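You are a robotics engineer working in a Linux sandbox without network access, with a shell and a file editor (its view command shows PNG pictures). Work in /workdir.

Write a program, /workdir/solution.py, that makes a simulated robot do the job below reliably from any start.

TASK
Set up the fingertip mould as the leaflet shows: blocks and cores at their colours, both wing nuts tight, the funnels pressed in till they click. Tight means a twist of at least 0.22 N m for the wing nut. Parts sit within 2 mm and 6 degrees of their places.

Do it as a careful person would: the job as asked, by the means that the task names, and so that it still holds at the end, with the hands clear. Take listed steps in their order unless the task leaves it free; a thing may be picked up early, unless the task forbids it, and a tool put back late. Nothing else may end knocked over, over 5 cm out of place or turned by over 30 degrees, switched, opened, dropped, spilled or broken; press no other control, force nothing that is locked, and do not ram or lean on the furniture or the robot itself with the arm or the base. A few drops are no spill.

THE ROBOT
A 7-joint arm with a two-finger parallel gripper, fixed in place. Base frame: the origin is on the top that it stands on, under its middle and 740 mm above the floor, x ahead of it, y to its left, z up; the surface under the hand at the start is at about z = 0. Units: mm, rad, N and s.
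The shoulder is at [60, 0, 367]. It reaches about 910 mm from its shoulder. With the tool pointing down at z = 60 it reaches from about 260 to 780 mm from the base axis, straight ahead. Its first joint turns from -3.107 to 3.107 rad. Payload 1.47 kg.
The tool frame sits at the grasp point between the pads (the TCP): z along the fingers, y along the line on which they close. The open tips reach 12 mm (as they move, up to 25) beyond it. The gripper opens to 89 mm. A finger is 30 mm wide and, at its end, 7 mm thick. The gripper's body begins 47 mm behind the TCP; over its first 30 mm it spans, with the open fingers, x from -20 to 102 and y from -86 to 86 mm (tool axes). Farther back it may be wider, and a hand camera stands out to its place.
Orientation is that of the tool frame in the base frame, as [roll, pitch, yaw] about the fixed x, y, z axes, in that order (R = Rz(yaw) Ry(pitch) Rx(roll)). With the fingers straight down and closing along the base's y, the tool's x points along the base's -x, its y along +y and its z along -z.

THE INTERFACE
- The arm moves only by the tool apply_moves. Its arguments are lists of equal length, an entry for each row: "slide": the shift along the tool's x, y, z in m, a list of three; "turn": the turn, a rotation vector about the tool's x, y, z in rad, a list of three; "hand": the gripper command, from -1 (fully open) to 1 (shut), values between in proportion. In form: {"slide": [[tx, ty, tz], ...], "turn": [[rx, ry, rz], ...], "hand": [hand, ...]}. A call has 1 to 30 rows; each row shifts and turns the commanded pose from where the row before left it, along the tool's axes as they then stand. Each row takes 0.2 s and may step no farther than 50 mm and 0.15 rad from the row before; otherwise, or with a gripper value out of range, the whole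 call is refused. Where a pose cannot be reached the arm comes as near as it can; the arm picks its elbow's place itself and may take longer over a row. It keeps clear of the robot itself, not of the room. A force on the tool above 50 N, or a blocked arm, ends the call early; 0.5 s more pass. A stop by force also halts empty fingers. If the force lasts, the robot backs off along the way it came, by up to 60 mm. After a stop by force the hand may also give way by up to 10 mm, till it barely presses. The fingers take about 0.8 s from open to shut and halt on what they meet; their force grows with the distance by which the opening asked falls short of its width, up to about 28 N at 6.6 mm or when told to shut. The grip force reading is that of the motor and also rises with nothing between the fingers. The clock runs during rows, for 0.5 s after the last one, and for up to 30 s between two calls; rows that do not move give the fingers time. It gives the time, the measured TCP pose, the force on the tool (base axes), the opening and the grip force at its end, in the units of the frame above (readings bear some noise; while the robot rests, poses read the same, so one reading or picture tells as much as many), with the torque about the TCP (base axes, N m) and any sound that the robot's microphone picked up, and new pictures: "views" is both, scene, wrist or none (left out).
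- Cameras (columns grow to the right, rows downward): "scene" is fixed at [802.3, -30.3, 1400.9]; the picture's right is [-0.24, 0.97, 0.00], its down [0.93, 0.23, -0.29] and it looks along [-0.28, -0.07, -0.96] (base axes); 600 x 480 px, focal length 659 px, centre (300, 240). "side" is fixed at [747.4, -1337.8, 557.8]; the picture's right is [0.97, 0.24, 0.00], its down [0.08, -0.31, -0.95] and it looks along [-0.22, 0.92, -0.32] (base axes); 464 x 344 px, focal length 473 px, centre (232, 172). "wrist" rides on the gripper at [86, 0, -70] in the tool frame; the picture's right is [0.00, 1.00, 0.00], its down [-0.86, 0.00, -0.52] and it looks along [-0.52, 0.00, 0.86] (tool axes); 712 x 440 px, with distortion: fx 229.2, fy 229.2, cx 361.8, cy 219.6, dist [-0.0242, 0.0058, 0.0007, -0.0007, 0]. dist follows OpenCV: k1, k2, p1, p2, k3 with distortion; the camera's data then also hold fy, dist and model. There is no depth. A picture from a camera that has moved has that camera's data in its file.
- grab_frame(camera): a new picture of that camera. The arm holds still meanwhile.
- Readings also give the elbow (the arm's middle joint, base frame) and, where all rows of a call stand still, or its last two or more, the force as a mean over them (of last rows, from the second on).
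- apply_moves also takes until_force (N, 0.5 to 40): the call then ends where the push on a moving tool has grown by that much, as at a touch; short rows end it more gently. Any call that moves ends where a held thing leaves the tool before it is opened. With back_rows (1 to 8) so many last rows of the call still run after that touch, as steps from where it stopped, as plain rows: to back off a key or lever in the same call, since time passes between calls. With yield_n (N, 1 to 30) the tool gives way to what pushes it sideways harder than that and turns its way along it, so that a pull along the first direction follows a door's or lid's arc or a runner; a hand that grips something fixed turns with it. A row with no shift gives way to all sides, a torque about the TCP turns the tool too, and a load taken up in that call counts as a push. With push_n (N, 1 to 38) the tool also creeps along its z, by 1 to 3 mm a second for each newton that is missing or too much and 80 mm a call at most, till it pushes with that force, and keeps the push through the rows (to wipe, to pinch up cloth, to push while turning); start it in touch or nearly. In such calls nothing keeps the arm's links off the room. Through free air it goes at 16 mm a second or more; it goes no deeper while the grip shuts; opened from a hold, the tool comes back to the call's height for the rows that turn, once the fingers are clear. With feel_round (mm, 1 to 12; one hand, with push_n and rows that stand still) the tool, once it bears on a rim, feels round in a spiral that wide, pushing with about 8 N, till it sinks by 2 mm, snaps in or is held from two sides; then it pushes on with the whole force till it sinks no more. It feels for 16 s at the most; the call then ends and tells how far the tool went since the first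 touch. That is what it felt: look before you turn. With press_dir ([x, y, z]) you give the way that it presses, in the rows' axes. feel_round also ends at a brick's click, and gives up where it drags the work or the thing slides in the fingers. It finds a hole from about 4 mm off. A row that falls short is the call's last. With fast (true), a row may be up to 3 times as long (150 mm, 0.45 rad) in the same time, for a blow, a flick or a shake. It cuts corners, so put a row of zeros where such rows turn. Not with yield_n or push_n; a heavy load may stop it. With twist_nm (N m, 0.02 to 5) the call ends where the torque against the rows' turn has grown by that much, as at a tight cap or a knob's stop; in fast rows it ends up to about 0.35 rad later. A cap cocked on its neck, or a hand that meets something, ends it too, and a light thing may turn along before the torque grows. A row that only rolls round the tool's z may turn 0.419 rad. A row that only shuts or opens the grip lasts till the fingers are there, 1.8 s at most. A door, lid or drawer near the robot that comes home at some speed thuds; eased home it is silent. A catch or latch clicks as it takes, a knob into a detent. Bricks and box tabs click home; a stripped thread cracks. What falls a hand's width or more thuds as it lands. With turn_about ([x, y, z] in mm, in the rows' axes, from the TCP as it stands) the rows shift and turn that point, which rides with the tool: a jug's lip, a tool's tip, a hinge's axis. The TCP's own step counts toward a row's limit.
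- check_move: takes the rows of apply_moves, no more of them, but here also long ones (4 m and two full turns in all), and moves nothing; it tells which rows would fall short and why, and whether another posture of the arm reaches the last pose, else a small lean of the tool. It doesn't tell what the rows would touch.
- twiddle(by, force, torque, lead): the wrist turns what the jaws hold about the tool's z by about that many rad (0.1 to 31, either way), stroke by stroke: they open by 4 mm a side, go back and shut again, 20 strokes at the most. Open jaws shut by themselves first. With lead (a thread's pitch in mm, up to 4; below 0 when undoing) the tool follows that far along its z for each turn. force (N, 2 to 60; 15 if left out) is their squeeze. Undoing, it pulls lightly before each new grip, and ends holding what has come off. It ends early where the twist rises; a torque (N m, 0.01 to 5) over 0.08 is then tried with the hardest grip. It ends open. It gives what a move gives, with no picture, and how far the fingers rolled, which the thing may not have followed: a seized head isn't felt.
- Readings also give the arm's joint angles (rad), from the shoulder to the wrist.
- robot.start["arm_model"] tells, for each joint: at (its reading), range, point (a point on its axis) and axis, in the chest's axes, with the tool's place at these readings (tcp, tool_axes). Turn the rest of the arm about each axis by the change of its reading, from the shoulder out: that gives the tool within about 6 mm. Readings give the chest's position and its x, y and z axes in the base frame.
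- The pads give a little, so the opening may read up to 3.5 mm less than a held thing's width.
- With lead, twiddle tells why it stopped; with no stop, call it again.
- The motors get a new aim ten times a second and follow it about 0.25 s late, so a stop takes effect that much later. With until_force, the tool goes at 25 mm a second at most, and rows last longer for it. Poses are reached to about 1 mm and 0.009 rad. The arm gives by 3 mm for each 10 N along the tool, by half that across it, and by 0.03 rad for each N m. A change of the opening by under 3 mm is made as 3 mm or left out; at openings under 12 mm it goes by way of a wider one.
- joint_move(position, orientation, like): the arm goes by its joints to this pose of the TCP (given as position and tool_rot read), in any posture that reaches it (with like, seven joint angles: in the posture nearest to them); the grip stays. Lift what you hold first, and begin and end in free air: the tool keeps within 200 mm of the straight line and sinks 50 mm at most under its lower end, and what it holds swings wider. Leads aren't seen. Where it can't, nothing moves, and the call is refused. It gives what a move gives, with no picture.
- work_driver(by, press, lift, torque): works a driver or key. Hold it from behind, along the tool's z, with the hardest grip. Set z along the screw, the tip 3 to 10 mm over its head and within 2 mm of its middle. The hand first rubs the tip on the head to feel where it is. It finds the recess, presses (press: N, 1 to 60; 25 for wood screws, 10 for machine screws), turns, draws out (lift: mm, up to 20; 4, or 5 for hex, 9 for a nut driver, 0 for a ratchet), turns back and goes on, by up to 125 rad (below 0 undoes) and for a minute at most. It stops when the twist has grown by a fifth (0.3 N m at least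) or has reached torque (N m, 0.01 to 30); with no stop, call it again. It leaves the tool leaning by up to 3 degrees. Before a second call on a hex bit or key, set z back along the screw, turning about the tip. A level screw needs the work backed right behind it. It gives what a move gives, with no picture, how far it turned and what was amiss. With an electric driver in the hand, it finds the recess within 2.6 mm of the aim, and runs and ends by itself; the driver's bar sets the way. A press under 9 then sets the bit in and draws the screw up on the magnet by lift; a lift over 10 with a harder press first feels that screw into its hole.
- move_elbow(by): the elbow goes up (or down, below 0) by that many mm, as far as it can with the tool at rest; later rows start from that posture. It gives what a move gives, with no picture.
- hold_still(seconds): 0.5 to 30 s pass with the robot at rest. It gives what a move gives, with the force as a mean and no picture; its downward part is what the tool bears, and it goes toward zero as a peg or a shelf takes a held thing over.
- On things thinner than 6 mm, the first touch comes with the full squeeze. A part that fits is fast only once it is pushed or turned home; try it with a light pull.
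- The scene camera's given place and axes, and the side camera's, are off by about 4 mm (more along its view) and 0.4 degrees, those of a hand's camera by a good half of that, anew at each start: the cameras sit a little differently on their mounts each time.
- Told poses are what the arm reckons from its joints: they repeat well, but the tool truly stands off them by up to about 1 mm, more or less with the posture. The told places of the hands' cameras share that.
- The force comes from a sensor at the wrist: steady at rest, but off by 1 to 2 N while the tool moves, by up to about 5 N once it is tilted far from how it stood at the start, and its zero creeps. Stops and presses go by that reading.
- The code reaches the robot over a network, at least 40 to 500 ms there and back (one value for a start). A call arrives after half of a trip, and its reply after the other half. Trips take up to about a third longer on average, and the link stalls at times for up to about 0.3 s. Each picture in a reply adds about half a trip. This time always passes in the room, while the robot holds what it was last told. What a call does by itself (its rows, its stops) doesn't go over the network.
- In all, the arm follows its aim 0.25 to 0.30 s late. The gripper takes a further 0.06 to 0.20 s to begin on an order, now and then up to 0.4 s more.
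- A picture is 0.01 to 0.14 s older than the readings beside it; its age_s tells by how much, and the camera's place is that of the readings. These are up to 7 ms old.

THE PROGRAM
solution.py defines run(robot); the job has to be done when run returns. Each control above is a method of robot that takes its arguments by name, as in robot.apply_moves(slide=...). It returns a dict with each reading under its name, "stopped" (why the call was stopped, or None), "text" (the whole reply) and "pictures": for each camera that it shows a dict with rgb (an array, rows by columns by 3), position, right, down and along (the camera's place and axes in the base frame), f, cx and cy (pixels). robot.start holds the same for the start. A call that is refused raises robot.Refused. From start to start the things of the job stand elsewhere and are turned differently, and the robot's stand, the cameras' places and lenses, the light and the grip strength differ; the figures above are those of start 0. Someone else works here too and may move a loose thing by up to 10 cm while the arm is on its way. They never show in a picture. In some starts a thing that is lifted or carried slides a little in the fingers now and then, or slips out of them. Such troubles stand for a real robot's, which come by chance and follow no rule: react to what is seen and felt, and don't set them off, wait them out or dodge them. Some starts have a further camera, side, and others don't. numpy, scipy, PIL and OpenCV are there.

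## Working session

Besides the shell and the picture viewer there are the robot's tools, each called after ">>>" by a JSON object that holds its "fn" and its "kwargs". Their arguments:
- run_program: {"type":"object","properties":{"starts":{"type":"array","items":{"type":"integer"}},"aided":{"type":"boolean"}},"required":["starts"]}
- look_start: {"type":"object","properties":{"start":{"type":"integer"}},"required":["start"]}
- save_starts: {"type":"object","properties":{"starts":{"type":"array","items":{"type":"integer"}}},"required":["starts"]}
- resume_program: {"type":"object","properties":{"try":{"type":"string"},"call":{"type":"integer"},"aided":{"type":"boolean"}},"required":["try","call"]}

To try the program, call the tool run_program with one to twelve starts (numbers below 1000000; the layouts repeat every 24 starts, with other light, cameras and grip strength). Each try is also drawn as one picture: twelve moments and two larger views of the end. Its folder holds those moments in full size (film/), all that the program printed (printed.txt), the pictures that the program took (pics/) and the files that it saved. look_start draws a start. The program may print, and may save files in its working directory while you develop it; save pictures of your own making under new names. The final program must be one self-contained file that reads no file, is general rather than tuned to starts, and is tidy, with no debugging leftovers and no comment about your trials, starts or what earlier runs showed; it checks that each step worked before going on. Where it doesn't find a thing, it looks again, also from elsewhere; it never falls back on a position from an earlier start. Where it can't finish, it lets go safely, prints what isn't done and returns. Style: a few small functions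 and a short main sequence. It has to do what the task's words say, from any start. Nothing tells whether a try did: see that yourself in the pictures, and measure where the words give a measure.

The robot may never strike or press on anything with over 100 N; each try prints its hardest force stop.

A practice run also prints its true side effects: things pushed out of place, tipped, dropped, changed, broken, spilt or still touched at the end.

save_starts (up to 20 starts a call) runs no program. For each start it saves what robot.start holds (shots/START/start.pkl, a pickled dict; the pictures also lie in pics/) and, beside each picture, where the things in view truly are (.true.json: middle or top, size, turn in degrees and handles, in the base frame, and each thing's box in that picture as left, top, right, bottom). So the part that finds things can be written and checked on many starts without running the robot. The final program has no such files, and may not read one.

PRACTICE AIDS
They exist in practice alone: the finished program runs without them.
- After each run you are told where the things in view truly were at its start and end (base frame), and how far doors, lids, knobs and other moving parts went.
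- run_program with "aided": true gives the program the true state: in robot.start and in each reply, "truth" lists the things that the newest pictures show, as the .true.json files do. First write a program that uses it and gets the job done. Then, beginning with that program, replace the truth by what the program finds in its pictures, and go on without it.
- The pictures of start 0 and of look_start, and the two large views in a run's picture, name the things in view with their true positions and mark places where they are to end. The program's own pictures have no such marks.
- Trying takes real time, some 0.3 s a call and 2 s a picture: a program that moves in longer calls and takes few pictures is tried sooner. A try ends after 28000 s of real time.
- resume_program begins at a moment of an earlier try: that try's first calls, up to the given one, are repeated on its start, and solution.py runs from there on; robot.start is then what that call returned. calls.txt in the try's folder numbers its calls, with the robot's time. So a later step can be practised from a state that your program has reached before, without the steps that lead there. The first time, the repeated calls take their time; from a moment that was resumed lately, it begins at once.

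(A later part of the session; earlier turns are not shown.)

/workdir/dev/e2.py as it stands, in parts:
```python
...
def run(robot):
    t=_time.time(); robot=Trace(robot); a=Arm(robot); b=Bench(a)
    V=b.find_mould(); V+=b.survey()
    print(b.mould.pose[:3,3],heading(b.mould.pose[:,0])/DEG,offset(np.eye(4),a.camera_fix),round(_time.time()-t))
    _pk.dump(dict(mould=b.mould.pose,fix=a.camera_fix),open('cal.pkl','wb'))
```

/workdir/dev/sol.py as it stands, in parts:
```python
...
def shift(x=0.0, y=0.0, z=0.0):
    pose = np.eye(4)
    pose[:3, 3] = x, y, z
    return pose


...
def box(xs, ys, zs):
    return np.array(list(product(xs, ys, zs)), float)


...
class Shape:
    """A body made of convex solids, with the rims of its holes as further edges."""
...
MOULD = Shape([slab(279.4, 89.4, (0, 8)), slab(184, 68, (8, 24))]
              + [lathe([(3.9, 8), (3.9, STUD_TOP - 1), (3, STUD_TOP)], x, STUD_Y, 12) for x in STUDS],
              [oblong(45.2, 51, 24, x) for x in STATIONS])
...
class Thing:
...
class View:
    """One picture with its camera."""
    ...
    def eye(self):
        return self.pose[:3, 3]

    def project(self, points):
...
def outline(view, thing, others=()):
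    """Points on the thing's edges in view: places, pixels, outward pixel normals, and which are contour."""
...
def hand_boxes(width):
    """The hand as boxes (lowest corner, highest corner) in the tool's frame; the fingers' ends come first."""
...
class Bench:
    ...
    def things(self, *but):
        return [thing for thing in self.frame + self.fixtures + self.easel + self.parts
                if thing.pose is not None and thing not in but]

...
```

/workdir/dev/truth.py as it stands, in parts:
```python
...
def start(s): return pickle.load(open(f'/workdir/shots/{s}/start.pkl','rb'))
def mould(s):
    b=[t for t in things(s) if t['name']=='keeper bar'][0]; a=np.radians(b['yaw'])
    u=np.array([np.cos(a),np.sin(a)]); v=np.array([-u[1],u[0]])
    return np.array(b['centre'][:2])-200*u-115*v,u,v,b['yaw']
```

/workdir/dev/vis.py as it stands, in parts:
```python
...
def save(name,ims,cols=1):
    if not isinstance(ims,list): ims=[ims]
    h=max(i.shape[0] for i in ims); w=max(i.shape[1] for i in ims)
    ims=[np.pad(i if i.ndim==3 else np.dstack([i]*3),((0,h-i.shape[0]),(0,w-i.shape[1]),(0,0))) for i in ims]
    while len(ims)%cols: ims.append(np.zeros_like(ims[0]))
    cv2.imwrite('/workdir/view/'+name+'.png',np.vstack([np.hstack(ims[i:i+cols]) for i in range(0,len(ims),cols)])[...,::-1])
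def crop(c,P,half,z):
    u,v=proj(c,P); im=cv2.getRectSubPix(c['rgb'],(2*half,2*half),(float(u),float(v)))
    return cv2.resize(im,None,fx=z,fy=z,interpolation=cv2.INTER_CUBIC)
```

```bash
cd /workdir/dev; cat src/3_vision.py src/4_kinematics.py
```

```text
# ------------------------------------------------------------------------------------ vision

class View:
    """One picture with its camera."""

    def __init__(self, picture, fix=None, hand=()):
        self.rgb = np.asarray(picture["rgb"], np.float32)
        self.told = shift(*picture["position"])
        axes = np.column_stack([picture["right"], picture["down"], picture["along"]])
        self.told[:3, :3] = Rotation.from_matrix(axes).as_matrix()
        self.fix = np.eye(4) if fix is None else fix
        self.focal = np.array([picture["f"], picture.get("fy", picture["f"])])
        self.centre = np.array([picture["cx"], picture["cy"]]) - 0.5
        self.distortion = np.asarray(picture.get("dist", np.zeros(5)), float)
        self.size = np.array(self.rgb.shape[1::-1])
        self.hand = list(hand)
        self.masks = self.classify(np.log(cv2.GaussianBlur(self.rgb, (0, 0), 0.6) + 4))

    def classify(self, log):
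        """A mask for each colour, judged against the table's colour, the commonest warm one in reach."""
        spots = np.array([[x, y, 0] for x in range(150, 800, 12) for y in range(-650, 500, 12)], float)
        spots = sample(log, self.project(spots[self.sees(spots)])[None])[0] if self.sees(spots).any() else log[::9, ::9]
        spots = spots.reshape(-1, 3)
        warmth = spots[:, 0] - spots[:, 2]
        spots, warmth = spots[spots[:, 1] > 4.2], warmth[spots[:, 1] > 4.2]
        levels = np.arange(-0.1, 0.7, 0.01)
        usual = levels[np.argmax((abs(warmth - levels[:, None]) < 0.04).sum(1) * (levels + 0.15) ** 2)]
        red, green, blue = np.moveaxis(log - np.median(spots[np.argsort(abs(warmth - usual))[:len(spots) // 8 + 1]], 0), 2, 0)
        light, neutral = (red + green + blue) / 3, (blue - red > 0.13) & (blue - red < 0.55)
        return {"red": (red - green > 0.5) & (green - blue < 0.3), "yellow": green - blue > 0.33,
                "blue": (blue - red > 0.75) & (blue > -1.2), "white": neutral & (light > -0.25),
                "black": (light < -0.75) & (abs(blue - red - 0.3) < 0.45), "grey": neutral & (light > -0.8),
                "table": (abs(red - green) < 0.1) & (abs(blue - red) < 0.13)}

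    @property
    def pose(self):
        return self.told @ self.fix

    @property
    def eye(self):
        return self.pose[:3, 3]

    def project(self, points):
        local = carry(inverse(self.pose), points)
        x, y = np.moveaxis(np.clip(local[..., :2] / np.maximum(local[..., 2:], 1), -2.5, 2.5), -1, 0)
        k1, k2, p1, p2, k3 = self.distortion
        r2 = x * x + y * y
        scale = 1 + r2 * (k1 + r2 * (k2 + r2 * k3))
        return np.stack([x * scale + 2 * p1 * x * y + p2 * (r2 + 2 * x * x),
                         y * scale + 2 * p2 * x * y + p1 * (r2 + 2 * y * y)], -1) * self.focal + self.centre

    def ray(self, pixel):
        point = ((np.asarray(pixel, float) - self.centre) / self.focal).reshape(1, 1, 2)
        return self.pose[:3, :3] @ np.append(cv2.undistortPoints(point, np.eye(3), self.distortion), 1)

    def ground(self, pixel, height):
        """Where the pixel's ray meets a level plane."""
        ray = self.ray(pixel)
        return self.eye + ray * (height - self.eye[2]) / min(ray[2], -1e-6)

    def sees(self, points, things=()):
        """Which of the points are in the picture and hidden neither by the hand nor by the things."""
        pixels = self.project(points)
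        seen = ((pixels > 4) & (pixels < self.size - 5)).all(1) & (carry(inverse(self.pose), points)[:, 2] > 20)
        for thing in [*self.hand, *things]:
            local = inverse(thing.pose)
            seen[seen] = ~thing.shape.hides(carry(local, points[seen]), carry(local, self.eye))
        return seen


def sample(image, pixels):
    pixels = np.asarray(pixels, np.float32)
    return cv2.remap(image, pixels[..., 0], pixels[..., 1], cv2.INTER_CUBIC, borderMode=cv2.BORDER_REPLICATE)


def outline(view, thing, others=()):
    """Points on the thing's edges in view: places, pixels, outward pixel normals, and which are contour."""
    shape, eye = thing.shape, carry(inverse(thing.pose), view.eye)
    facing = np.einsum("ekj,ej->ek", shape.normals, eye - shape.edges[:, 0]) > 0
    bend = (shape.normals[:, 0] * shape.normals[:, 1]).sum(1)
    contour = facing[:, 0] != facing[:, 1]
    use = contour | (facing.all(1) & ((bend > 0.99995) | (bend < 0.3)))
    ends = carry(thing.pose, shape.edges[use])
    pixels = view.project(ends)
    counts = np.clip(np.round(norm(pixels[:, 0] - pixels[:, 1]) / 2.5), 1, 60).astype(int)
    edge = np.repeat(np.arange(len(ends)), counts)
    along = (np.arange(len(edge)) - (np.cumsum(counts) - counts)[edge] + 0.5) / counts[edge]
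    direction = ends[edge, 1] - ends[edge, 0]
    points = ends[edge, 0] + along[:, None] * direction
    seen = view.sees(points, [thing, *others])
    points, direction, edge = points[seen], direction[seen], edge[seen]
    pixels = view.project(points)
    normals = unit(view.project(points + 1e-3 * direction) - pixels) @ np.array([[0, 1], [-1, 0]])
    outward = view.project(points + 0.1 * shape.normals[use][edge].sum(1) @ thing.pose[:3, :3].T) - pixels
    normals *= np.where((normals * outward).sum(1) < 0, -1, 1)[:, None]
    return points, pixels, normals, contour[use][edge]


def find_edges(view, pixels, normals, reach):
    """How far along each normal the picture has an edge, and how clear that edge is (0 to 1)."""
    steps = np.arange(-np.ceil(reach) - 1, np.ceil(reach) + 1.1, 0.5)
    lines = pixels[:, None] + steps[:, None] * normals[:, None]
    sideways = (normals @ np.array([[0, 1], [-1, 0]]))[:, None]
    profile = sum(sample(view.rgb, lines + k * sideways) for k in (-1, 0, 1)) / 3
    change = profile[:, 2:] - profile[:, :-2]
    slope = norm(2 * change - change.mean(2, keepdims=True))
    before, here, after, steps = slope[:, :-2], slope[:, 1:-1], slope[:, 2:], steps[2:-2]
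    merit = ((here >= before) & (here > after)) * np.sqrt(here) * np.exp(-(steps / reach) ** 2)
    best = np.arange(len(pixels)), merit.argmax(1)
    fine = 0.25 * (before - after)[best] / np.minimum((before - 2 * here + after)[best], -1e-6)
    return steps[best[1]] + np.clip(fine, -0.5, 0.5), np.clip((here[best] - 4) / 12, 0, 1) * (merit[best] > 0)


def edge_equations(view, thing, others, reach):
    """Pixel misfits of the edges, their weights, and their slopes by the thing's and the camera's twist."""
    points, pixels, normals, _ = outline(view, thing, others)
    if len(points) == 0:
        return np.zeros(0), np.zeros(0), np.zeros((0, 12))
    misfit, weight = find_edges(view, pixels, normals, reach)
    local = carry(inverse(view.pose), points)
    scaled = normals * view.focal / local[:, 2:]
    in_camera = np.column_stack([scaled, -(scaled * local[:, :2]).sum(1) / local[:, 2]])
    in_base = in_camera @ view.pose[:3, :3].T
    return misfit, weight, np.hstack([in_base, np.cross(points - thing.pose[:3, 3], in_base),
                                      -in_camera, -np.cross(local, in_camera)])


def fit(thing, views, spread, others=(), reaches=(6, 4, 3, 2, 1.5), axes=np.eye(3), camera_spread=np.zeros(6)):
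    """Move the thing till its edges match the pictures; tell the share of its edges that then do.

    spread holds how far its pose may be off along and about the given axes. With a camera_spread
    the views' common camera fix is adjusted as well.
    """
    scale = np.diag(np.concatenate([spread, camera_spread]))
    scale[:6, :6] = np.kron(np.eye(2), axes) @ scale[:6, :6]
    start, fix, state = thing.pose, views[0].fix.copy(), np.zeros(12)
    for reach in reaches:
        misfit, weight, slopes = map(np.concatenate, zip(*[edge_equations(v, thing, others, reach) for v in views]))
        slopes, step = slopes @ scale, np.zeros(12)
        for _ in range(5):
            trust = weight / (1 + ((misfit - slopes @ step) / (reach / 4)) ** 2) / (0.5 * reach) ** 2
            step = np.linalg.solve(slopes.T * trust @ slopes + np.eye(12), slopes.T * trust @ misfit - state)
        state += step
        twist = scale @ state
        thing.pose = nudge(start, twist[:6])
        if camera_spread.any():
            for view in views:
                view.fix[:] = fix @ nudge(np.eye(4), twist[6:])
    return float(np.mean(weight * (abs(misfit - slopes @ step) < 0.8))) if len(misfit) > 15 else 0.0
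# -------------------------------------------------------------------------------- kinematics

UPPER_ARM, FOREARM, WRIST = np.array([52.5, 0, 293]), np.array([-77.5, 0, 342.5]), np.array([-76, 0, 247])
FULL_WIDTH, CAMERA = 88.9, np.array([86.0, 0, -70])


def spin(axis, angles):
    """Rotation matrices about y (axis 1) or z (axis 2) for an array of angles."""
    i, j = (2, 0) if axis == 1 else (0, 1)
    matrices = np.zeros(np.shape(angles) + (3, 3))
    matrices[..., axis, axis] = 1
    matrices[..., i, i] = matrices[..., j, j] = np.cos(angles)
    matrices[..., j, i] = np.sin(angles)
    matrices[..., i, j] = -matrices[..., j, i]
    return matrices


class Kinematics:
    def __init__(self, start):
        self.shoulder = np.add(start["chest position"], start["arm_model"]["point"][1])
        self.low, self.high = np.array(start["arm_model"]["range"]).T

    def forward(self, joints):
        """Elbow, wrist and tool pose for joint angles (one set or many)."""
        q = np.moveaxis(np.asarray(joints, float), -1, 0)
        upper = spin(2, q[0]) @ spin(1, q[1]) @ spin(2, q[2])
        fore = upper @ spin(1, q[3])
        last = fore @ spin(2, q[4]) @ spin(1, q[5])
        elbow = self.shoulder + upper @ UPPER_ARM
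        wrist = elbow + fore @ FOREARM
        tool = np.tile(np.eye(4), q[0].shape + (1, 1))
        tool[..., :3, :3], tool[..., :3, 3] = last @ spin(2, q[6] + PI), wrist + last @ WRIST
        return elbow, wrist, tool

    def postures(self, tool, rolls=np.linspace(-3.0, 3.0, 61)):
        """All sets of joint angles that reach the pose with one of these angles of the last joint."""
        q7, branch = np.tile(rolls, 2), np.repeat([1, -1], len(rolls))
        last = tool[:3, :3] @ spin(2, -q7 - PI)
        line = tool[:3, 3] - last @ WRIST - self.shoulder
        a, b = norm(UPPER_ARM), norm(FOREARM)
        bend = (norm(line) ** 2 - a * a - b * b) / (2 * a * b)
        q4 = np.arccos(np.clip(bend, -1, 1)) + np.arcsin(UPPER_ARM[0] / a) - np.arcsin(FOREARM[0] / b)
        own_line, own_axis = unit(UPPER_ARM + spin(1, q4) @ FOREARM), spin(1, q4)[:, :, 2]
        line = unit(line)
        x, _, z = np.einsum("nij,ni->jn", last, line)
        cone = (own_line * own_axis).sum(1) / np.hypot(x, z)
        q6 = wrap(np.arctan2(-x, z) + branch * np.arccos(np.clip(cone, -1, 1)))
        fifth = last @ spin(1, -q6)

        def triad(along, axis):
            normal = unit(np.cross(axis, along))
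            return np.stack([along, normal, np.cross(along, normal)], -1)

        upper = triad(line, fifth[:, :, 2]) @ triad(own_line, own_axis).swapaxes(1, 2)
        roll = (upper @ spin(1, q4)).swapaxes(1, 2) @ fifth
        joints = np.column_stack([np.arctan2(upper[:, 1, 2], upper[:, 0, 2]), np.arccos(np.clip(upper[:, 2, 2], -1, 1)),
                                  np.arctan2(upper[:, 2, 1], -upper[:, 2, 0]), q4,
                                  np.arctan2(roll[:, 1, 0], roll[:, 0, 0]), q6, q7])
        joints = joints[(abs(bend) < 1) & (abs(cone) < 1)]
        mirrored = joints * [1, -1, 1, 1, 1, 1, 1]
        mirrored[:, [0, 2]] = wrap(mirrored[:, [0, 2]] + PI)
        joints = np.vstack([joints, mirrored])
        return joints[((joints > self.low + 0.02) & (joints < self.high - 0.02)).all(1)]

    def strain(self, joints):
        """How awkward postures are: near the joints' ends, stretched out, or with a low or twisted elbow."""
        room = np.minimum(joints - self.low, self.high - joints)
        return ((np.maximum(0, 1 - room / 0.35) ** 2).sum(-1) + 1.5 * np.maximum(0, 1 - (joints[..., 3] - 0.4) / 0.45) ** 2
                + 0.25 * joints[..., 2] ** 2 + 0.04 * joints[..., 4] ** 2 + 0.3 * np.maximum(0, -joints[..., 1]) ** 2)


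def fingertip(width):
    """How far the fingers reach beyond the TCP at this opening."""
    return np.sqrt(55 ** 2 - (width / 2 - 9) ** 2) - 30.04


def hand_boxes(width):
    """The hand as boxes (lowest corner, highest corner) in the tool's frame; the fingers' ends come first."""
    y, z = width / 2, fingertip(width)
    side = np.array([[[-15, y, z - 12], [15, y + 8, z]],
                     [[-15, y, z - 38], [15, y + 12, z - 12]],
                     [[-12, y, z - 52], [12, y + 24, z - 38]],
                     [[-18, 0, -100], [18, y + 40, z - 52]]])
    other_side = side.copy()
    other_side[:, :, 1] = -side[:, ::-1, 1]
    body = [[[-20, -50, -77], [20, 50, -47]], [[-38, -56, -150], [38, 56, -77]], [[20, -24, -105], [103, 24, -58]]]
    return np.concatenate([np.stack([side, other_side], 1).reshape(-1, 2, 3), body])


def box_distances(points, boxes):
    """For each box, how far the nearest of the points is from it (below 0: inside)."""
    if len(points) == 0:
        return np.full(len(boxes), np.inf)
    outside = np.maximum(boxes[:, :1] - points, points - boxes[:, 1:])
    return (norm(np.maximum(outside, 0)) + np.minimum(outside.max(2), 0)).min(1)


class Space:
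    """The free space above the table between some things, for the arm with its hand and load."""

    def __init__(self, kinematics, things, load=None):
        self.kinematics, self.load = kinematics, load
        self.points = np.vstack([thing.cloud for thing in things if thing.pose is not None])
        self.tree = cKDTree(self.points)

    def gaps(self, tool, boxes):
        """For each of the boxes in the tool's frame, the distance to the nearest thing (exact up to 30)."""
        local = carry(inverse(tool), self.points)
        near = ((local > boxes[:, 0].min(0) - 30) & (local < boxes[:, 1].max(0) + 30)).all(1)
        return box_distances(local[near], boxes)

    @staticmethod
    def heights(tool, boxes):
        return tool[2, 3] + np.minimum(*np.moveaxis(boxes * tool[2, :3], 1, 0)).sum(1)

    def arm_room(self, joints):
        """How far the arm's links keep from the things and the table, for one posture or many."""
        elbow, wrist, tool = self.kinematics.forward(joints)
        flange = tool[..., :3, 3] - 175 * tool[..., :3, 2]
        head = tool[..., :3, 3] - 240 * tool[..., :3, 2]
        balls = np.stack([0.7 * elbow + 0.3 * self.kinematics.shoulder, elbow, 0.67 * elbow + 0.33 * wrist,
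                          0.33 * elbow + 0.67 * wrist, wrist, head, flange], -2)
        return (np.minimum(self.tree.query(balls)[0], balls[..., 2]) - [70, 80, 70, 70, 72, 58, 48]).min(-1)

    def room(self, joints, width):
        """The least clearance of arm, hand and load in this posture."""
        tool, boxes = self.kinematics.forward(joints)[2], hand_boxes(width)
        room = min(self.arm_room(joints) + 10, self.gaps(tool, boxes).min(), self.heights(tool, boxes).min())
        if self.load:
            pose, corners = tool @ self.load.pose, self.load.shape.corners
            boxes = np.array([[corners.min(0), corners.max(0)]])
            room = min(room, self.gaps(pose, boxes)[0], self.heights(pose, boxes)[0])
        return room

    def route(self, start, goal, width, margin=22.0):
        """Postures between which the joints can turn evenly from start to goal, or None."""
        ends = [(end, min(margin, self.room(end, width) - 3)) for end in (start, goal)]

        def free(a, b):
            steps = np.linspace(a, b, int(abs(b - a)[:6].max() / 0.035 + abs(b - a)[6] / 0.15) + 3)[1:-1]
            order = np.argsort(np.arange(len(steps)) * 0.618 % 1)
            return all(self.room(q, width) > min([margin] + [room + 40 * abs(q - end).max() for end, room in ends])
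                       for q in steps[order])

        if free(start, goal):
            return [goal]
        random, trees = np.random.default_rng(0), [[[start]], [[goal]]]
        for attempt in range(300):
            spread = 0.15 + attempt / 300
            via = start + (goal - start) * random.uniform() + random.normal(0, spread, 7) * [1, 1, 1, 1, 0.5, 1, 0.5]
            via = np.clip(via - [0, 0.15, 0, 0.15, 0, 0, 0], self.kinematics.low + 0.1, self.kinematics.high - 0.1)
            if self.room(via, width) < margin:
                continue
            paths = [min(tree, key=lambda path: norm(path[-1] - via)) for tree in trees]
            joined = [free(path[-1], via) for path in paths]
            if all(joined):
                return self.shorten(paths[0] + [via] + paths[1][::-1], free)
            for tree, path, ok in zip(trees, paths, joined):
                tree += [path + [via]] * ok
        return None

    @staticmethod
    def shorten(path, free):
        short, i = [], 0
        while i < len(path) - 1:
            i = next(j for j in range(len(path) - 1, i, -1) if j == i + 1 or free(path[i], path[j]))
            short.append(path[i])
        return short
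```

```bash
cd /workdir/dev; cat src/5_arm.py src/6_bench.py trace.py e2.py truth.py vis.py
```

```text
# --------------------------------------------------------------------------------------- arm

class Arm:
    """The robot's controls, and what its last reply told."""

    def __init__(self, robot):
        self.robot, self.kinematics = robot, Kinematics(robot.start)
        self.hand, self.camera_fix = -1.0, np.eye(4)
        self.read(robot.start)

    def read(self, reply):
        self.reply, self.width = reply, reply["grip_width"]
        self.joints, self.force = np.array(reply["joint angles"]), np.array(reply["force"])
        self.pose = shift(*reply["position"])
        self.pose[:3, :3] = Rotation.from_euler("xyz", reply["tool_rot"]).as_matrix()
        return reply["stopped"]

    def rows(self, targets, step, angle):
        """The rows that lead from the present pose through the targets in straight lines."""
        slides, turns, pose = [], [], self.pose
        for target in targets:
            twist = offset(pose, target)
            count = int(max(norm(twist[:3]) / step, norm(twist[3:]) / angle)) + 1
            for _ in range(count):
                slides.append((twist[:3] @ pose[:3, :3] / count / 1000).tolist())
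                turns.append((twist[3:] @ pose[:3, :3] / count).tolist())
                pose = nudge(pose, twist / count)
        return slides, turns

    def move(self, *targets, step=30.0, angle=0.12, **options):
        """Go through the targets; tell why the arm stopped short, if it did."""
        slides, turns = self.rows(targets, step, angle)
        for i in range(0, len(slides), 30):
            part = slice(i, i + 30)
            if self.read(self.robot.apply_moves(slide=slides[part], turn=turns[part],
                                                hand=[self.hand] * len(slides[part]), **options)):
                break
        return self.reply["stopped"]

    def stay(self, rows=1, **options):
        return self.read(self.robot.apply_moves(slide=[[0, 0, 0]] * rows, turn=[[0, 0, 0]] * rows,
                                                hand=[self.hand] * rows, **options))

    def settle(self, target):
        """Go to a pose in free air and take out what is left of the error."""
        for _ in range(4):
            error = offset(self.pose, target)
            if (norm(error[:3]) < 0.2 and norm(error[3:]) < 0.002) or self.move(target):
                break

    def open_to(self, width):
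        self.hand = float(np.clip(1 - 2 * width / FULL_WIDTH, -1, 1))
        self.stay()

    def swing(self, joints):
        """Turn the joints evenly to this posture, in hops over which the tool goes nearly straight."""
        tools = self.kinematics.forward(np.linspace(self.joints, joints, 9))[2]
        places = tools[:, :3, 3]
        if (norm(places - np.linspace(places[0], places[-1], 9)).max() > 130
                or places[:, 2].min() < min(places[[0, -1], 2]) - 30):
            return self.swing((self.joints + joints) / 2) or self.swing(joints)
        angles = Rotation.from_matrix(tools[-1, :3, :3]).as_euler("xyz")
        try:
            return self.read(self.robot.joint_move(position=places[-1].tolist(), orientation=angles.tolist(),
                                                   like=joints.tolist()))
        except self.robot.Refused as refusal:
            return str(refusal)

    def travel(self, joints, space):
        """Go to this posture on a free way; tell whether the arm got there."""
        route = space.route(self.joints, joints, self.width)
        return route is not None and not any(self.swing(via) for via in route)

    def look(self):
        """A picture from the hand's camera."""
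        boxes = hand_boxes(self.width)[:-2]
        hand = Thing("hand", Shape([box(*(limits + [[-1], [1]]).T) for limits in boxes], spacing=99), self.pose)
        return View(self.robot.grab_frame(camera="wrist")["pictures"]["wrist"], self.camera_fix, [hand])
# ------------------------------------------------------------------------------------- bench

def mould_guesses(view, count=4, cell=4.0):
    """Likely poses of the mould: where it and its two racks show grey against the table."""
    xs, ys = np.arange(-200, 1100, cell), np.arange(-950, 750, cell)
    spots = np.stack(np.meshgrid(xs, ys, [15.0]), -1)[:, :, 0]
    pixels = view.project(spots).astype(np.float32)
    plan = cv2.remap(view.masks["grey"] - view.masks["table"].astype(np.float32), pixels, None, cv2.INTER_LINEAR)
    half, guesses = int(400 / cell), []
    for yaw in np.arange(0, 360, 3) * DEG:
        template = np.zeros((2 * half + 1,) * 2, np.float32)
        for grow, value in ((28, -1), (0, 1)):
            for length, width, x, y, weight in ((280, 90, 0, 0, 0.6), (180, 26, -285, 20, 1.3), (160, 26, 275, 20, 1.3)):
                corners = carry(turn(Z * yaw), oblong(length + grow, width + grow, 0, x, y))[:, :2] / cell + half
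                cv2.fillConvexPoly(template, np.round(corners * 16).astype(np.int32), value * (weight if value > 0 else 1), shift=4)
        _, score, _, (i, j) = cv2.minMaxLoc(cv2.filter2D(plan, -1, template, borderType=cv2.BORDER_CONSTANT))
        guesses.append((score, shift(xs[i], ys[j]) @ turn(Z * yaw)))
    best = []
    for _, pose in sorted(guesses, key=lambda guess: -guess[0]):
        if all(norm(offset(pose, other) * [1, 1, 1, 0, 0, 200]) > 60 for other in best):
            best.append(pose)
    return best[:count]


class Bench:
    """What stands where, and the looking that finds it out."""

    def __init__(self, arm):
        self.arm = arm
        self.mould, self.board = Thing("mould", MOULD), Thing("leaflet", BOARD)
        self.frame = [Thing("stand", shape, np.eye(4)) for shape in (STAND, PEDESTAL, COLUMN, POLE)]
        self.fixtures, self.easel, self.parts = [], [], []

    def set_mould(self, pose):
        """Place the mould, and with it the racks and rests of its work station."""
        self.mould.pose = pose
        self.fixtures = [self.mould] + [Thing(name, shape, pose @ shift(x, y)) for name, shape, x, y in (
            ("core rack", CORE_RACK, -285, 20), ("funnel rack", FUNNEL_RACK, 275, 20),
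            ("plate rests", RESTS, -200, 115), ("bar rests", RESTS, 200, 115))]
        leaflets = [pose @ shift(x, 252) for x in (-60, 60)] if self.board.pose is None else [self.board.pose]
        self.easel = [Thing("leaflet", shape, at) for at in leaflets for shape in (EASEL, BEHIND_EASEL)]

    def things(self, *but):
        return [thing for thing in self.frame + self.fixtures + self.easel + self.parts
                if thing.pose is not None and thing not in but]

    def space(self, *but, load=None):
        return Space(self.arm.kinematics, self.things(*but), load)

    def peer(self, target, distance, earlier=(), lean=0.0):
        """Take a picture of a place from about that far, from another side than the earlier views."""
        arm, space, options = self.arm, self.space(), []
        aim = CAMERA + distance * np.array([-np.sin(14 * DEG), 0, np.cos(14 * DEG)])
        for yaw, tilt in product(np.arange(0, 360, 30) * DEG, np.array([-25, 0, 20, 40]) * DEG):
            tool = shift(*target) @ turn(Z * yaw) @ turn(Y * (PI + tilt)) @ shift(*-aim)
            postures = arm.kinematics.postures(tool)
            if len(postures) and tool[2, 3] > 135:
                costs = arm.kinematics.strain(postures) + 0.25 * norm(postures - arm.joints)
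                same_side = sum(max(0, 0.2 + tool[:3, 1] @ view.pose[:3, 0]) for view in earlier)
                options.append((costs.min() + 3 * same_side + 3 * abs(tilt - lean), postures[costs.argmin()], tool))
        for _, joints, tool in sorted(options, key=lambda option: option[0]):
            eye = carry(tool, CAMERA)
            hidden = any(thing.shape.hides(carry(inverse(thing.pose), [target]), carry(inverse(thing.pose), eye))[0]
                         for thing in self.frame + self.easel)
            if not hidden and space.room(joints, FULL_WIDTH) > 25 and arm.travel(joints, space):
                return arm.look()
        raise Trouble("no way to look at the table")

    def find_mould(self):
        """Find the mould from above, confirm it with the hand's camera, and calibrate that camera on it."""
        arm = self.arm
        for aside in (0.0, 0.9, -1.8, 0.9):
            if aside:
                arm.swing(arm.joints + aside * np.eye(7)[0])
            scene = View(arm.robot.grab_frame(camera="scene")["pictures"]["scene"])
            for guess in mould_guesses(scene, 2):
                self.set_mould(guess)
                views = [self.peer(self.mould.middle * [1, 1, 0], 340)]
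                self.mould.pose = mould_guesses(views[0], 1)[0]
                if fit(self.mould, views, [8, 8, 4, 0.005, 0.005, 0.04], reaches=(5, 4, 3, 2, 1.5)) > 0.4:
                    return self.calibrate(views)
        raise Trouble("the mould was not found")

    def calibrate(self, views):
        self.set_mould(self.mould.pose)
        for lean in (20, -25, 0, 20):
            views.append(self.peer(self.mould.middle * [1, 1, 0], 260, views[-3:], lean * DEG))
        for reaches in ((8, 6, 4, 3), (2, 1.5, 1.5)):
            fit(self.mould, views, [5, 5, 1.5, 0.002, 0.002, 0.02], reaches=reaches, camera_spread=np.array([3, 3, 4, 0.005, 0.005, 0.005]))
        self.set_mould(self.mould.pose)
        return views

    def survey(self):
        """Pictures of both ends of the work station, each from two sides."""
        views = []
        for x in sorted((-300, 300), key=lambda x: norm(carry(self.mould.pose, X * x) - self.arm.pose[:3, 3])):
            target = carry(self.mould.pose, [x, -20, 0])
            views.append(self.peer(target, 340))
            views.append(self.peer(target, 340, views[-1:]))
        return views
import pickle as _pk, time as _time
class Trace:
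    "dev only: logs every call"
    def __init__(s, robot):
        s.r=robot; s.start=robot.start; s.Refused=robot.Refused; s.n=0; s.log=open('calls.log','w'); s.pk=open('replies.pkl','wb'); _pk.dump(('start',{},robot.start),s.pk)
    def __getattr__(s,name):
        f=getattr(s.r,name)
        def call(**kw):
            s.n+=1; short={k:v for k,v in kw.items() if k not in('slide','turn','hand')}
            if 'slide' in kw: short.update(n=len(kw['slide']),d=(np.sum(kw['slide'],0)*1000).round(2).tolist(),t=np.sum(kw['turn'],0).round(3).tolist(),h=round(kw['hand'][-1],2))
            short={k:(np.round(v,2).tolist() if k in('position','orientation','like') else v) for k,v in short.items()}
            try: r=f(**kw)
            except Exception as e:
                print(s.n,name,short,'REFUSED',e,file=s.log,flush=True); raise
            skip=('clock','position','tool_rot','force:','wrist_torque','grip_width','grasp_force','joint angles','elbow','chest','joints allow')
            extra=[l for l in r['text'].split('\n') if not l.startswith(skip)]
            print(s.n,name,short,'->',*[r[k] for k in('clock','position','force','wrist_torque','grip_width') if k in r],extra if extra else '',file=s.log,flush=True)
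            _pk.dump((name,kw,r),s.pk); s.pk.flush()
            return r
        return call
np.set_printoptions(precision=3,suppress=True,linewidth=150)
def run(robot):
    t=_time.time(); robot=Trace(robot); a=Arm(robot); b=Bench(a)
    V=b.find_mould(); V+=b.survey()
    print(b.mould.pose[:3,3],heading(b.mould.pose[:,0])/DEG,offset(np.eye(4),a.camera_fix),round(_time.time()-t))
    _pk.dump(dict(mould=b.mould.pose,fix=a.camera_fix),open('cal.pkl','wb'))
import pickle, json, glob, numpy as np
def things(s):
    T={}
    for f in glob.glob(f'/workdir/shots/{s}/pics/*.true.json'):
        for t in json.load(open(f))['things']: T[(t['name'],tuple(t['centre']))]=t
    return list(T.values())
def start(s): return pickle.load(open(f'/workdir/shots/{s}/start.pkl','rb'))
def mould(s):
    b=[t for t in things(s) if t['name']=='keeper bar'][0]; a=np.radians(b['yaw'])
    u=np.array([np.cos(a),np.sin(a)]); v=np.array([-u[1],u[0]])
    return np.array(b['centre'][:2])-200*u-115*v,u,v,b['yaw']
import numpy as np, cv2, pickle
def camR(c): return np.array([c['right'],c['down'],c['along']],float)
def proj(c,P):
    P=np.asarray(P,float); q=(P-c['position'])@camR(c).T
    x,y=q[...,0]/q[...,2],q[...,1]/q[...,2]
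    if 'dist' in c:
        k1,k2,p1,p2,k3=c['dist']; r2=x*x+y*y; d=1+k1*r2+k2*r2*r2+k3*r2**3
        x,y=x*d+2*p1*x*y+p2*(r2+2*x*x), y*d+p1*(r2+2*y*y)+2*p2*x*y
    return np.stack([c['f']*x+c['cx'],c.get('fy',c['f'])*y+c['cy']],-1)
def plane(c,o,ex,ey,xr,yr,s,off=-0.5):
    "picture resampled on a plane; columns along ex, rows along -ey"
    xs=np.arange(xr[0],xr[1],1/s); ys=np.arange(yr[1],yr[0],-1/s)
    P=np.asarray(o,float)+xs[None,:,None]*np.asarray(ex,float)+ys[:,None,None]*np.asarray(ey,float)
    uv=(proj(c,P)+off).astype(np.float32)
    return cv2.remap(c['rgb'],uv[...,0],uv[...,1],cv2.INTER_CUBIC)
def grid(im,xr,yr,s,step=10,lines=False):
    im=im.copy()
    for x in range(int(np.ceil(xr[0]/step))*step,xr[1],step):
        X=int(round((x-xr[0])*s)); cv2.line(im,(X,0),(X,8),(255,0,255),1); cv2.putText(im,str(x),(X+2,20),0,0.35,(255,0,255),1)
        for y in range(int(np.ceil(yr[0]/step))*step,yr[1],step):
            Y=int(round((yr[1]-y)*s)); cv2.circle(im,(X,Y),1,(255,0,255),-1)
    for y in range(int(np.ceil(yr[0]/step))*step,yr[1],step):
        Y=int(round((yr[1]-y)*s)); cv2.putText(im,str(y),(2,Y-2),0,0.35,(255,0,255),1)
    return im
def save(name,ims,cols=1):
    if not isinstance(ims,list): ims=[ims]
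    h=max(i.shape[0] for i in ims); w=max(i.shape[1] for i in ims)
    ims=[np.pad(i if i.ndim==3 else np.dstack([i]*3),((0,h-i.shape[0]),(0,w-i.shape[1]),(0,0))) for i in ims]
    while len(ims)%cols: ims.append(np.zeros_like(ims[0]))
    cv2.imwrite('/workdir/view/'+name+'.png',np.vstack([np.hstack(ims[i:i+cols]) for i in range(0,len(ims),cols)])[...,::-1])
def crop(c,P,half,z):
    u,v=proj(c,P); im=cv2.getRectSubPix(c['rgb'],(2*half,2*half),(float(u),float(v)))
    return cv2.resize(im,None,fx=z,fy=z,interpolation=cv2.INTER_CUBIC)
```

View /workdir/start0/pics/000_scene.png

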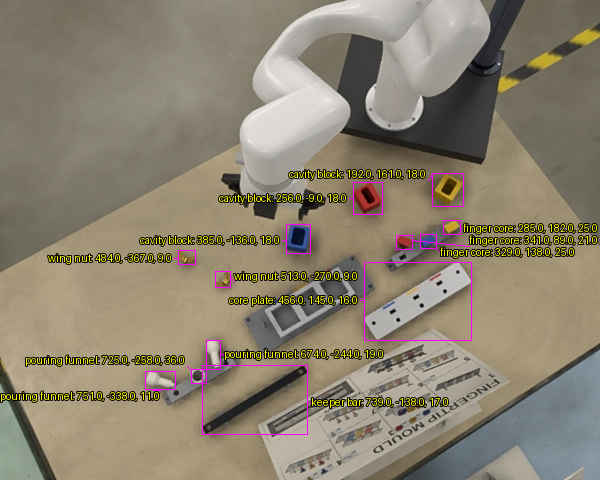

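```bash
cd /workdir; ls runs/008_start4 runs/008_start4/*/ view; cat runs/008_start4/calls.log; cat runs/008_start4/printed.txt; python3 -c "
import pickle
s=pickle.load(open('shots/0/start.pkl','rb'))
print(s.keys()); print(s['text'])
"
```

```text
runs/008_start4:
cal.pkl
calls.log
calls.txt
film
film.png
pics
printed.txt
replies.pkl
solution.py

runs/008_start4/film/:
00_0s.png
01_0s.png
02_0s.png
03_7s.png
04_13s.png
05_13s.png
06_20s.png
07_20s.png
08_27s.png
09_34s.png
10_34s.png
11_39s.png

runs/008_start4/pics/:
000_scene.json
000_scene.png
000_side.json
000_side.png
000_wrist.json
000_wrist.png
001_scene.json
001_scene.png
003_wrist.json
003_wrist.png
006_wrist.json
006_wrist.png
008_wrist.json
008_wrist.png
011_wrist.json
011_wrist.png
014_wrist.json
014_wrist.png
016_wrist.json
016_wrist.png
019_wrist.json
019_wrist.png
023_wrist.json
023_wrist.png
025_wrist.json
025_wrist.png

view:
a.png
b.png
m0.png
m1.png
m2.png
m3.png
1 grab_frame {'camera': 'scene'} -> ['taken']
2 joint_move {'position': [475.24, -196.13, 259.9], 'orientation': [3.14, -0.0, -2.62], 'like': [-0.92, 0.05, 0.48, 2.19, -0.03, 0.91, 2.2]} -> 2.6 [476.1, -194.4, 259.2] [0.2, 0.2, 0.3] [-0.03, 0.01, 0.0] 88.8 
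3 grab_frame {'camera': 'wrist'} -> ['taken']
4 joint_move {'position': [404.53, -162.62, 163.38], 'orientation': [-3.14, -0.35, -0.52], 'like': [-0.42, -0.07, -0.1, 2.84, -0.39, 0.02, 0.4]} -> 7.0 [404.3, -162.5, 163.7] [0.1, -0.1, 0.1] [0.01, 0.01, -0.01] 88.8 
5 grab_frame {'camera': 'wrist'} -> ['taken']
6 joint_move {'position': [477.32, -148.54, 174.96], 'orientation': [-3.14, 0.44, 1.57], 'like': [0.08, 0.16, -0.28, 2.39, -0.69, 0.63, -1.2]} -> 10.3 [477.2, -148.3, 174.9] [-0.1, 0.4, -0.2] [-0.07, -0.03, 0.0] 88.8 
7 grab_frame {'camera': 'wrist'} -> ['taken']
8 joint_move {'position': [477.32, -227.74, 182.28], 'orientation': [-3.14, -0.0, 1.57], 'like': [-0.39, 0.23, -0.12, 2.2, 0.04, 0.71, -2.1]} -> 12.9 [478.0, -228.0, 182.8] [0.0, 0.2, 0.1] [-0.03, -0.01, 0.0] 88.8 
9 grab_frame {'camera': 'wrist'} -> ['taken']
10 joint_move {'position': [550.11, -162.62, 163.38], 'orientation': [3.14, -0.35, -2.62], 'like': [-0.13, 0.55, -0.11, 1.76, -0.2, 1.1, 2.5]} -> 19.6 [550.2, -162.6, 163.8] [0.4, 0.0, 0.0] [-0.01, 0.05, -0.01] 88.8 
11 grab_frame {'camera': 'wrist'} -> ['taken']
12 joint_move {'position': [699.51, -313.72, 243.63], 'orientation': [3.14, -0.35, -1.57], 'like': [-0.28, 0.87, -0.15, 1.07, -0.24, 1.09, 1.3]} -> 22.7 [699.8, -314.0, 243.8] [0.1, 0.1, -0.3] [-0.04, 0.02, -0.01] 88.8 
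13 grab_frame {'camera': 'wrist'} -> ['taken']
14 joint_move {'position': [619.48, -452.33, 243.63], 'orientation': [-3.14, -0.35, 0.52], 'like': [-0.81, 0.94, 0.07, 0.92, 0.3, 1.2, -1.4]} -> 27.2 [619.1, -452.3, 243.4] [-0.2, 0.4, 0.0] [-0.04, -0.03, -0.02] 88.8 
15 grab_frame {'camera': 'wrist'} -> ['taken']
16 joint_move {'position': [539.1, -119.04, 364.31], 'orientation': [3.12, -0.2, 1.09], 'like': [-0.44, 0.02, 0.12, 1.93, 0.21, 1.15, -1.5]} -> 30.8 [539.2, -119.8, 364.5] [-0.3, 0.0, 0.0] [-0.01, -0.05, -0.01] 88.8 
17 joint_move {'position': [279.27, 18.37, 257.55], 'orientation': [3.14, 0.0, 1.57], 'like': [-0.06, -0.91, 0.15, 2.94, 0.13, 1.11, -1.6]} -> 33.7 [279.8, 17.8, 257.5] [0.1, 0.1, 0.0] [-0.01, 0.01, -0.01] 88.8 
18 grab_frame {'camera': 'wrist'} -> ['taken']
19 joint_move {'position': [277.4, 25.36, 257.55], 'orientation': [-3.14, -0.0, -1.05], 'like': [-0.1, -0.92, 0.22, 2.94, 0.19, 1.12, 1.0]} -> 38.2 [277.7, 25.8, 257.9] [0.4, 0.2, -0.1] [-0.04, 0.06, -0.01] 88.8 
20 grab_frame {'camera': 'wrist'} -> ['taken']
[ 475.115 -206.015   -0.868] 134.45945279881863 [-0.597  0.708 -5.871  0.001 -0.     0.008] 25
dict_keys(['stopped', 'text', 'clock', 'position', 'tool_rot', 'force', 'wrist_torque', 'grip_width', 'grasp_force', 'joint angles', 'elbow', 'chest position', 'chest axes', 'pictures', 'arm_model'])
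clock: 0.0
position: [432.3, -165.2, 344.4]
tool_rot: [-3.141, 0.0, 3.142]
force: [0.0, 0.0, 0.0]
wrist_torque: [0.0, 0.0, 0.0]
grip_width: 88.9
grasp_force: 0.1
joint angles: [-0.946, -0.25, 0.487, 2.22, 0.127, 1.147, 2.618]
elbow: [64.0, 37.0, 661.8]
chest position: [-0.1, 0.0, 367.0]
chest axes: [[1.0, 0.0, 0.0], [0.0, 1.0, 0.0], [0.0, 0.0, 1.0]]
```

```bash
cd /workdir/dev; cat > off.py <<'E'
"offline helpers"
import pickle, glob, numpy as np, cv2, sys
sys.path.insert(0,'/workdir/dev')
from sol import *
import vis, truth
np.set_printoptions(precision=3,suppress=True,linewidth=160)
def replies(run):
    f=open((glob.glob(f'/workdir/runs/{run}*')[0] if not run.startswith('/') else run)+'/replies.pkl','rb'); out=[]
    while True:
        try: out.append(pickle.load(f))
        except EOFError: return out
def pose_of(r):
    p=shift(*r['position']); p[:3,:3]=Rotation.from_euler('xyz',r['tool_rot']).as_matrix(); return p
def hand_thing(pose,width):
    boxes = hand_boxes(width)[:-2]
    return Thing("hand", Shape([box(*(limits + [[-1], [1]]).T) for limits in boxes], spacing=99), pose)
def wviews(run,fix=None):
    fix=np.eye(4) if fix is None else fix; V=[]; last=None
    for i,(n,kw,r) in enumerate(replies(run)):
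        if 'position' in r: last=r
        if n!='start' and 'wrist' in r.get('pictures',{}):
            v=View(r['pictures']['wrist'],fix,[hand_thing(pose_of(last),last['grip_width'])]); v.call=i; v.tool=pose_of(last); v.truth=r.get('truth'); v.width=last['grip_width']; V.append(v)
    return V
def draw(view,things,z=2,crop=None,others=None,gain=1.0):
    im=cv2.resize(np.clip(view.rgb*gain,0,255).astype(np.uint8),None,fx=z,fy=z,interpolation=cv2.INTER_CUBIC)
    for t in things:
        if t.pose is None: continue
        _,px,_,c=outline(view,t,[o for o in (things if others is None else others) if o is not t and o.pose is not None])
        for p in px: cv2.circle(im,(int(round((p[0]+.5)*z*16-8)),int(round((p[1]+.5)*z*16-8))),10 if z>2 else 6,(255,0,255),-1,shift=4)
    if crop is not None:
        c=view.project(np.array(crop[0],float)); h=crop[1]
        im=cv2.getRectSubPix(im,(int(2*h*z),int(2*h*z)),(float(c[0]*z),float(c[1]*z)))
    return im
E
cat > t1.py <<'E'
from off import *
cal=pickle.load(open(glob.glob('/workdir/runs/008*')[0]+'/cal.pkl','rb'))
V=wviews('008',cal['fix'].copy())
m=Thing('mould',MOULD,cal['mould'])
vis.save('a',[draw(v,[m],3,crop=(m.middle,130)) for v in V[1:5]],2)
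print(truth.mould(4))
for t in truth.things(4): print(t['name'],t['centre'],t['yaw'])
E
python3 t1.py
```

```text
(array([ 473.739, -205.104]), array([-0.707,  0.707]), array([-0.707, -0.707]), 135.0)
cavity block [745.0, -227.0, 18.0] 16.0
finger core [565.0, -166.0, 21.0] 50.0
cavity block [806.0, -287.0, 18.0] 141.0
finger core [762.0, -365.0, 21.0] -34.0
cavity block [637.0, -207.0, 18.0] -130.0
finger core [601.0, -390.0, 21.0] 44.0
core plate [534.0, -428.0, 16.0] 135.0
keeper bar [251.0, -145.0, 17.0] 135.0
wing nut [427.0, -46.0, 9.0] -26.0
wing nut [376.0, 110.0, 9.0] -83.0
pouring funnel [357.0, -85.0, 11.0] -23.0
pouring funnel [143.0, -154.0, 11.0] -57.0
pouring funnel [310.0, 64.0, 11.0] -160.0
leaflet [267.0, -380.0, 133.0] 133.0
leaflet [77.0, -602.0, 133.0] -45.0
```

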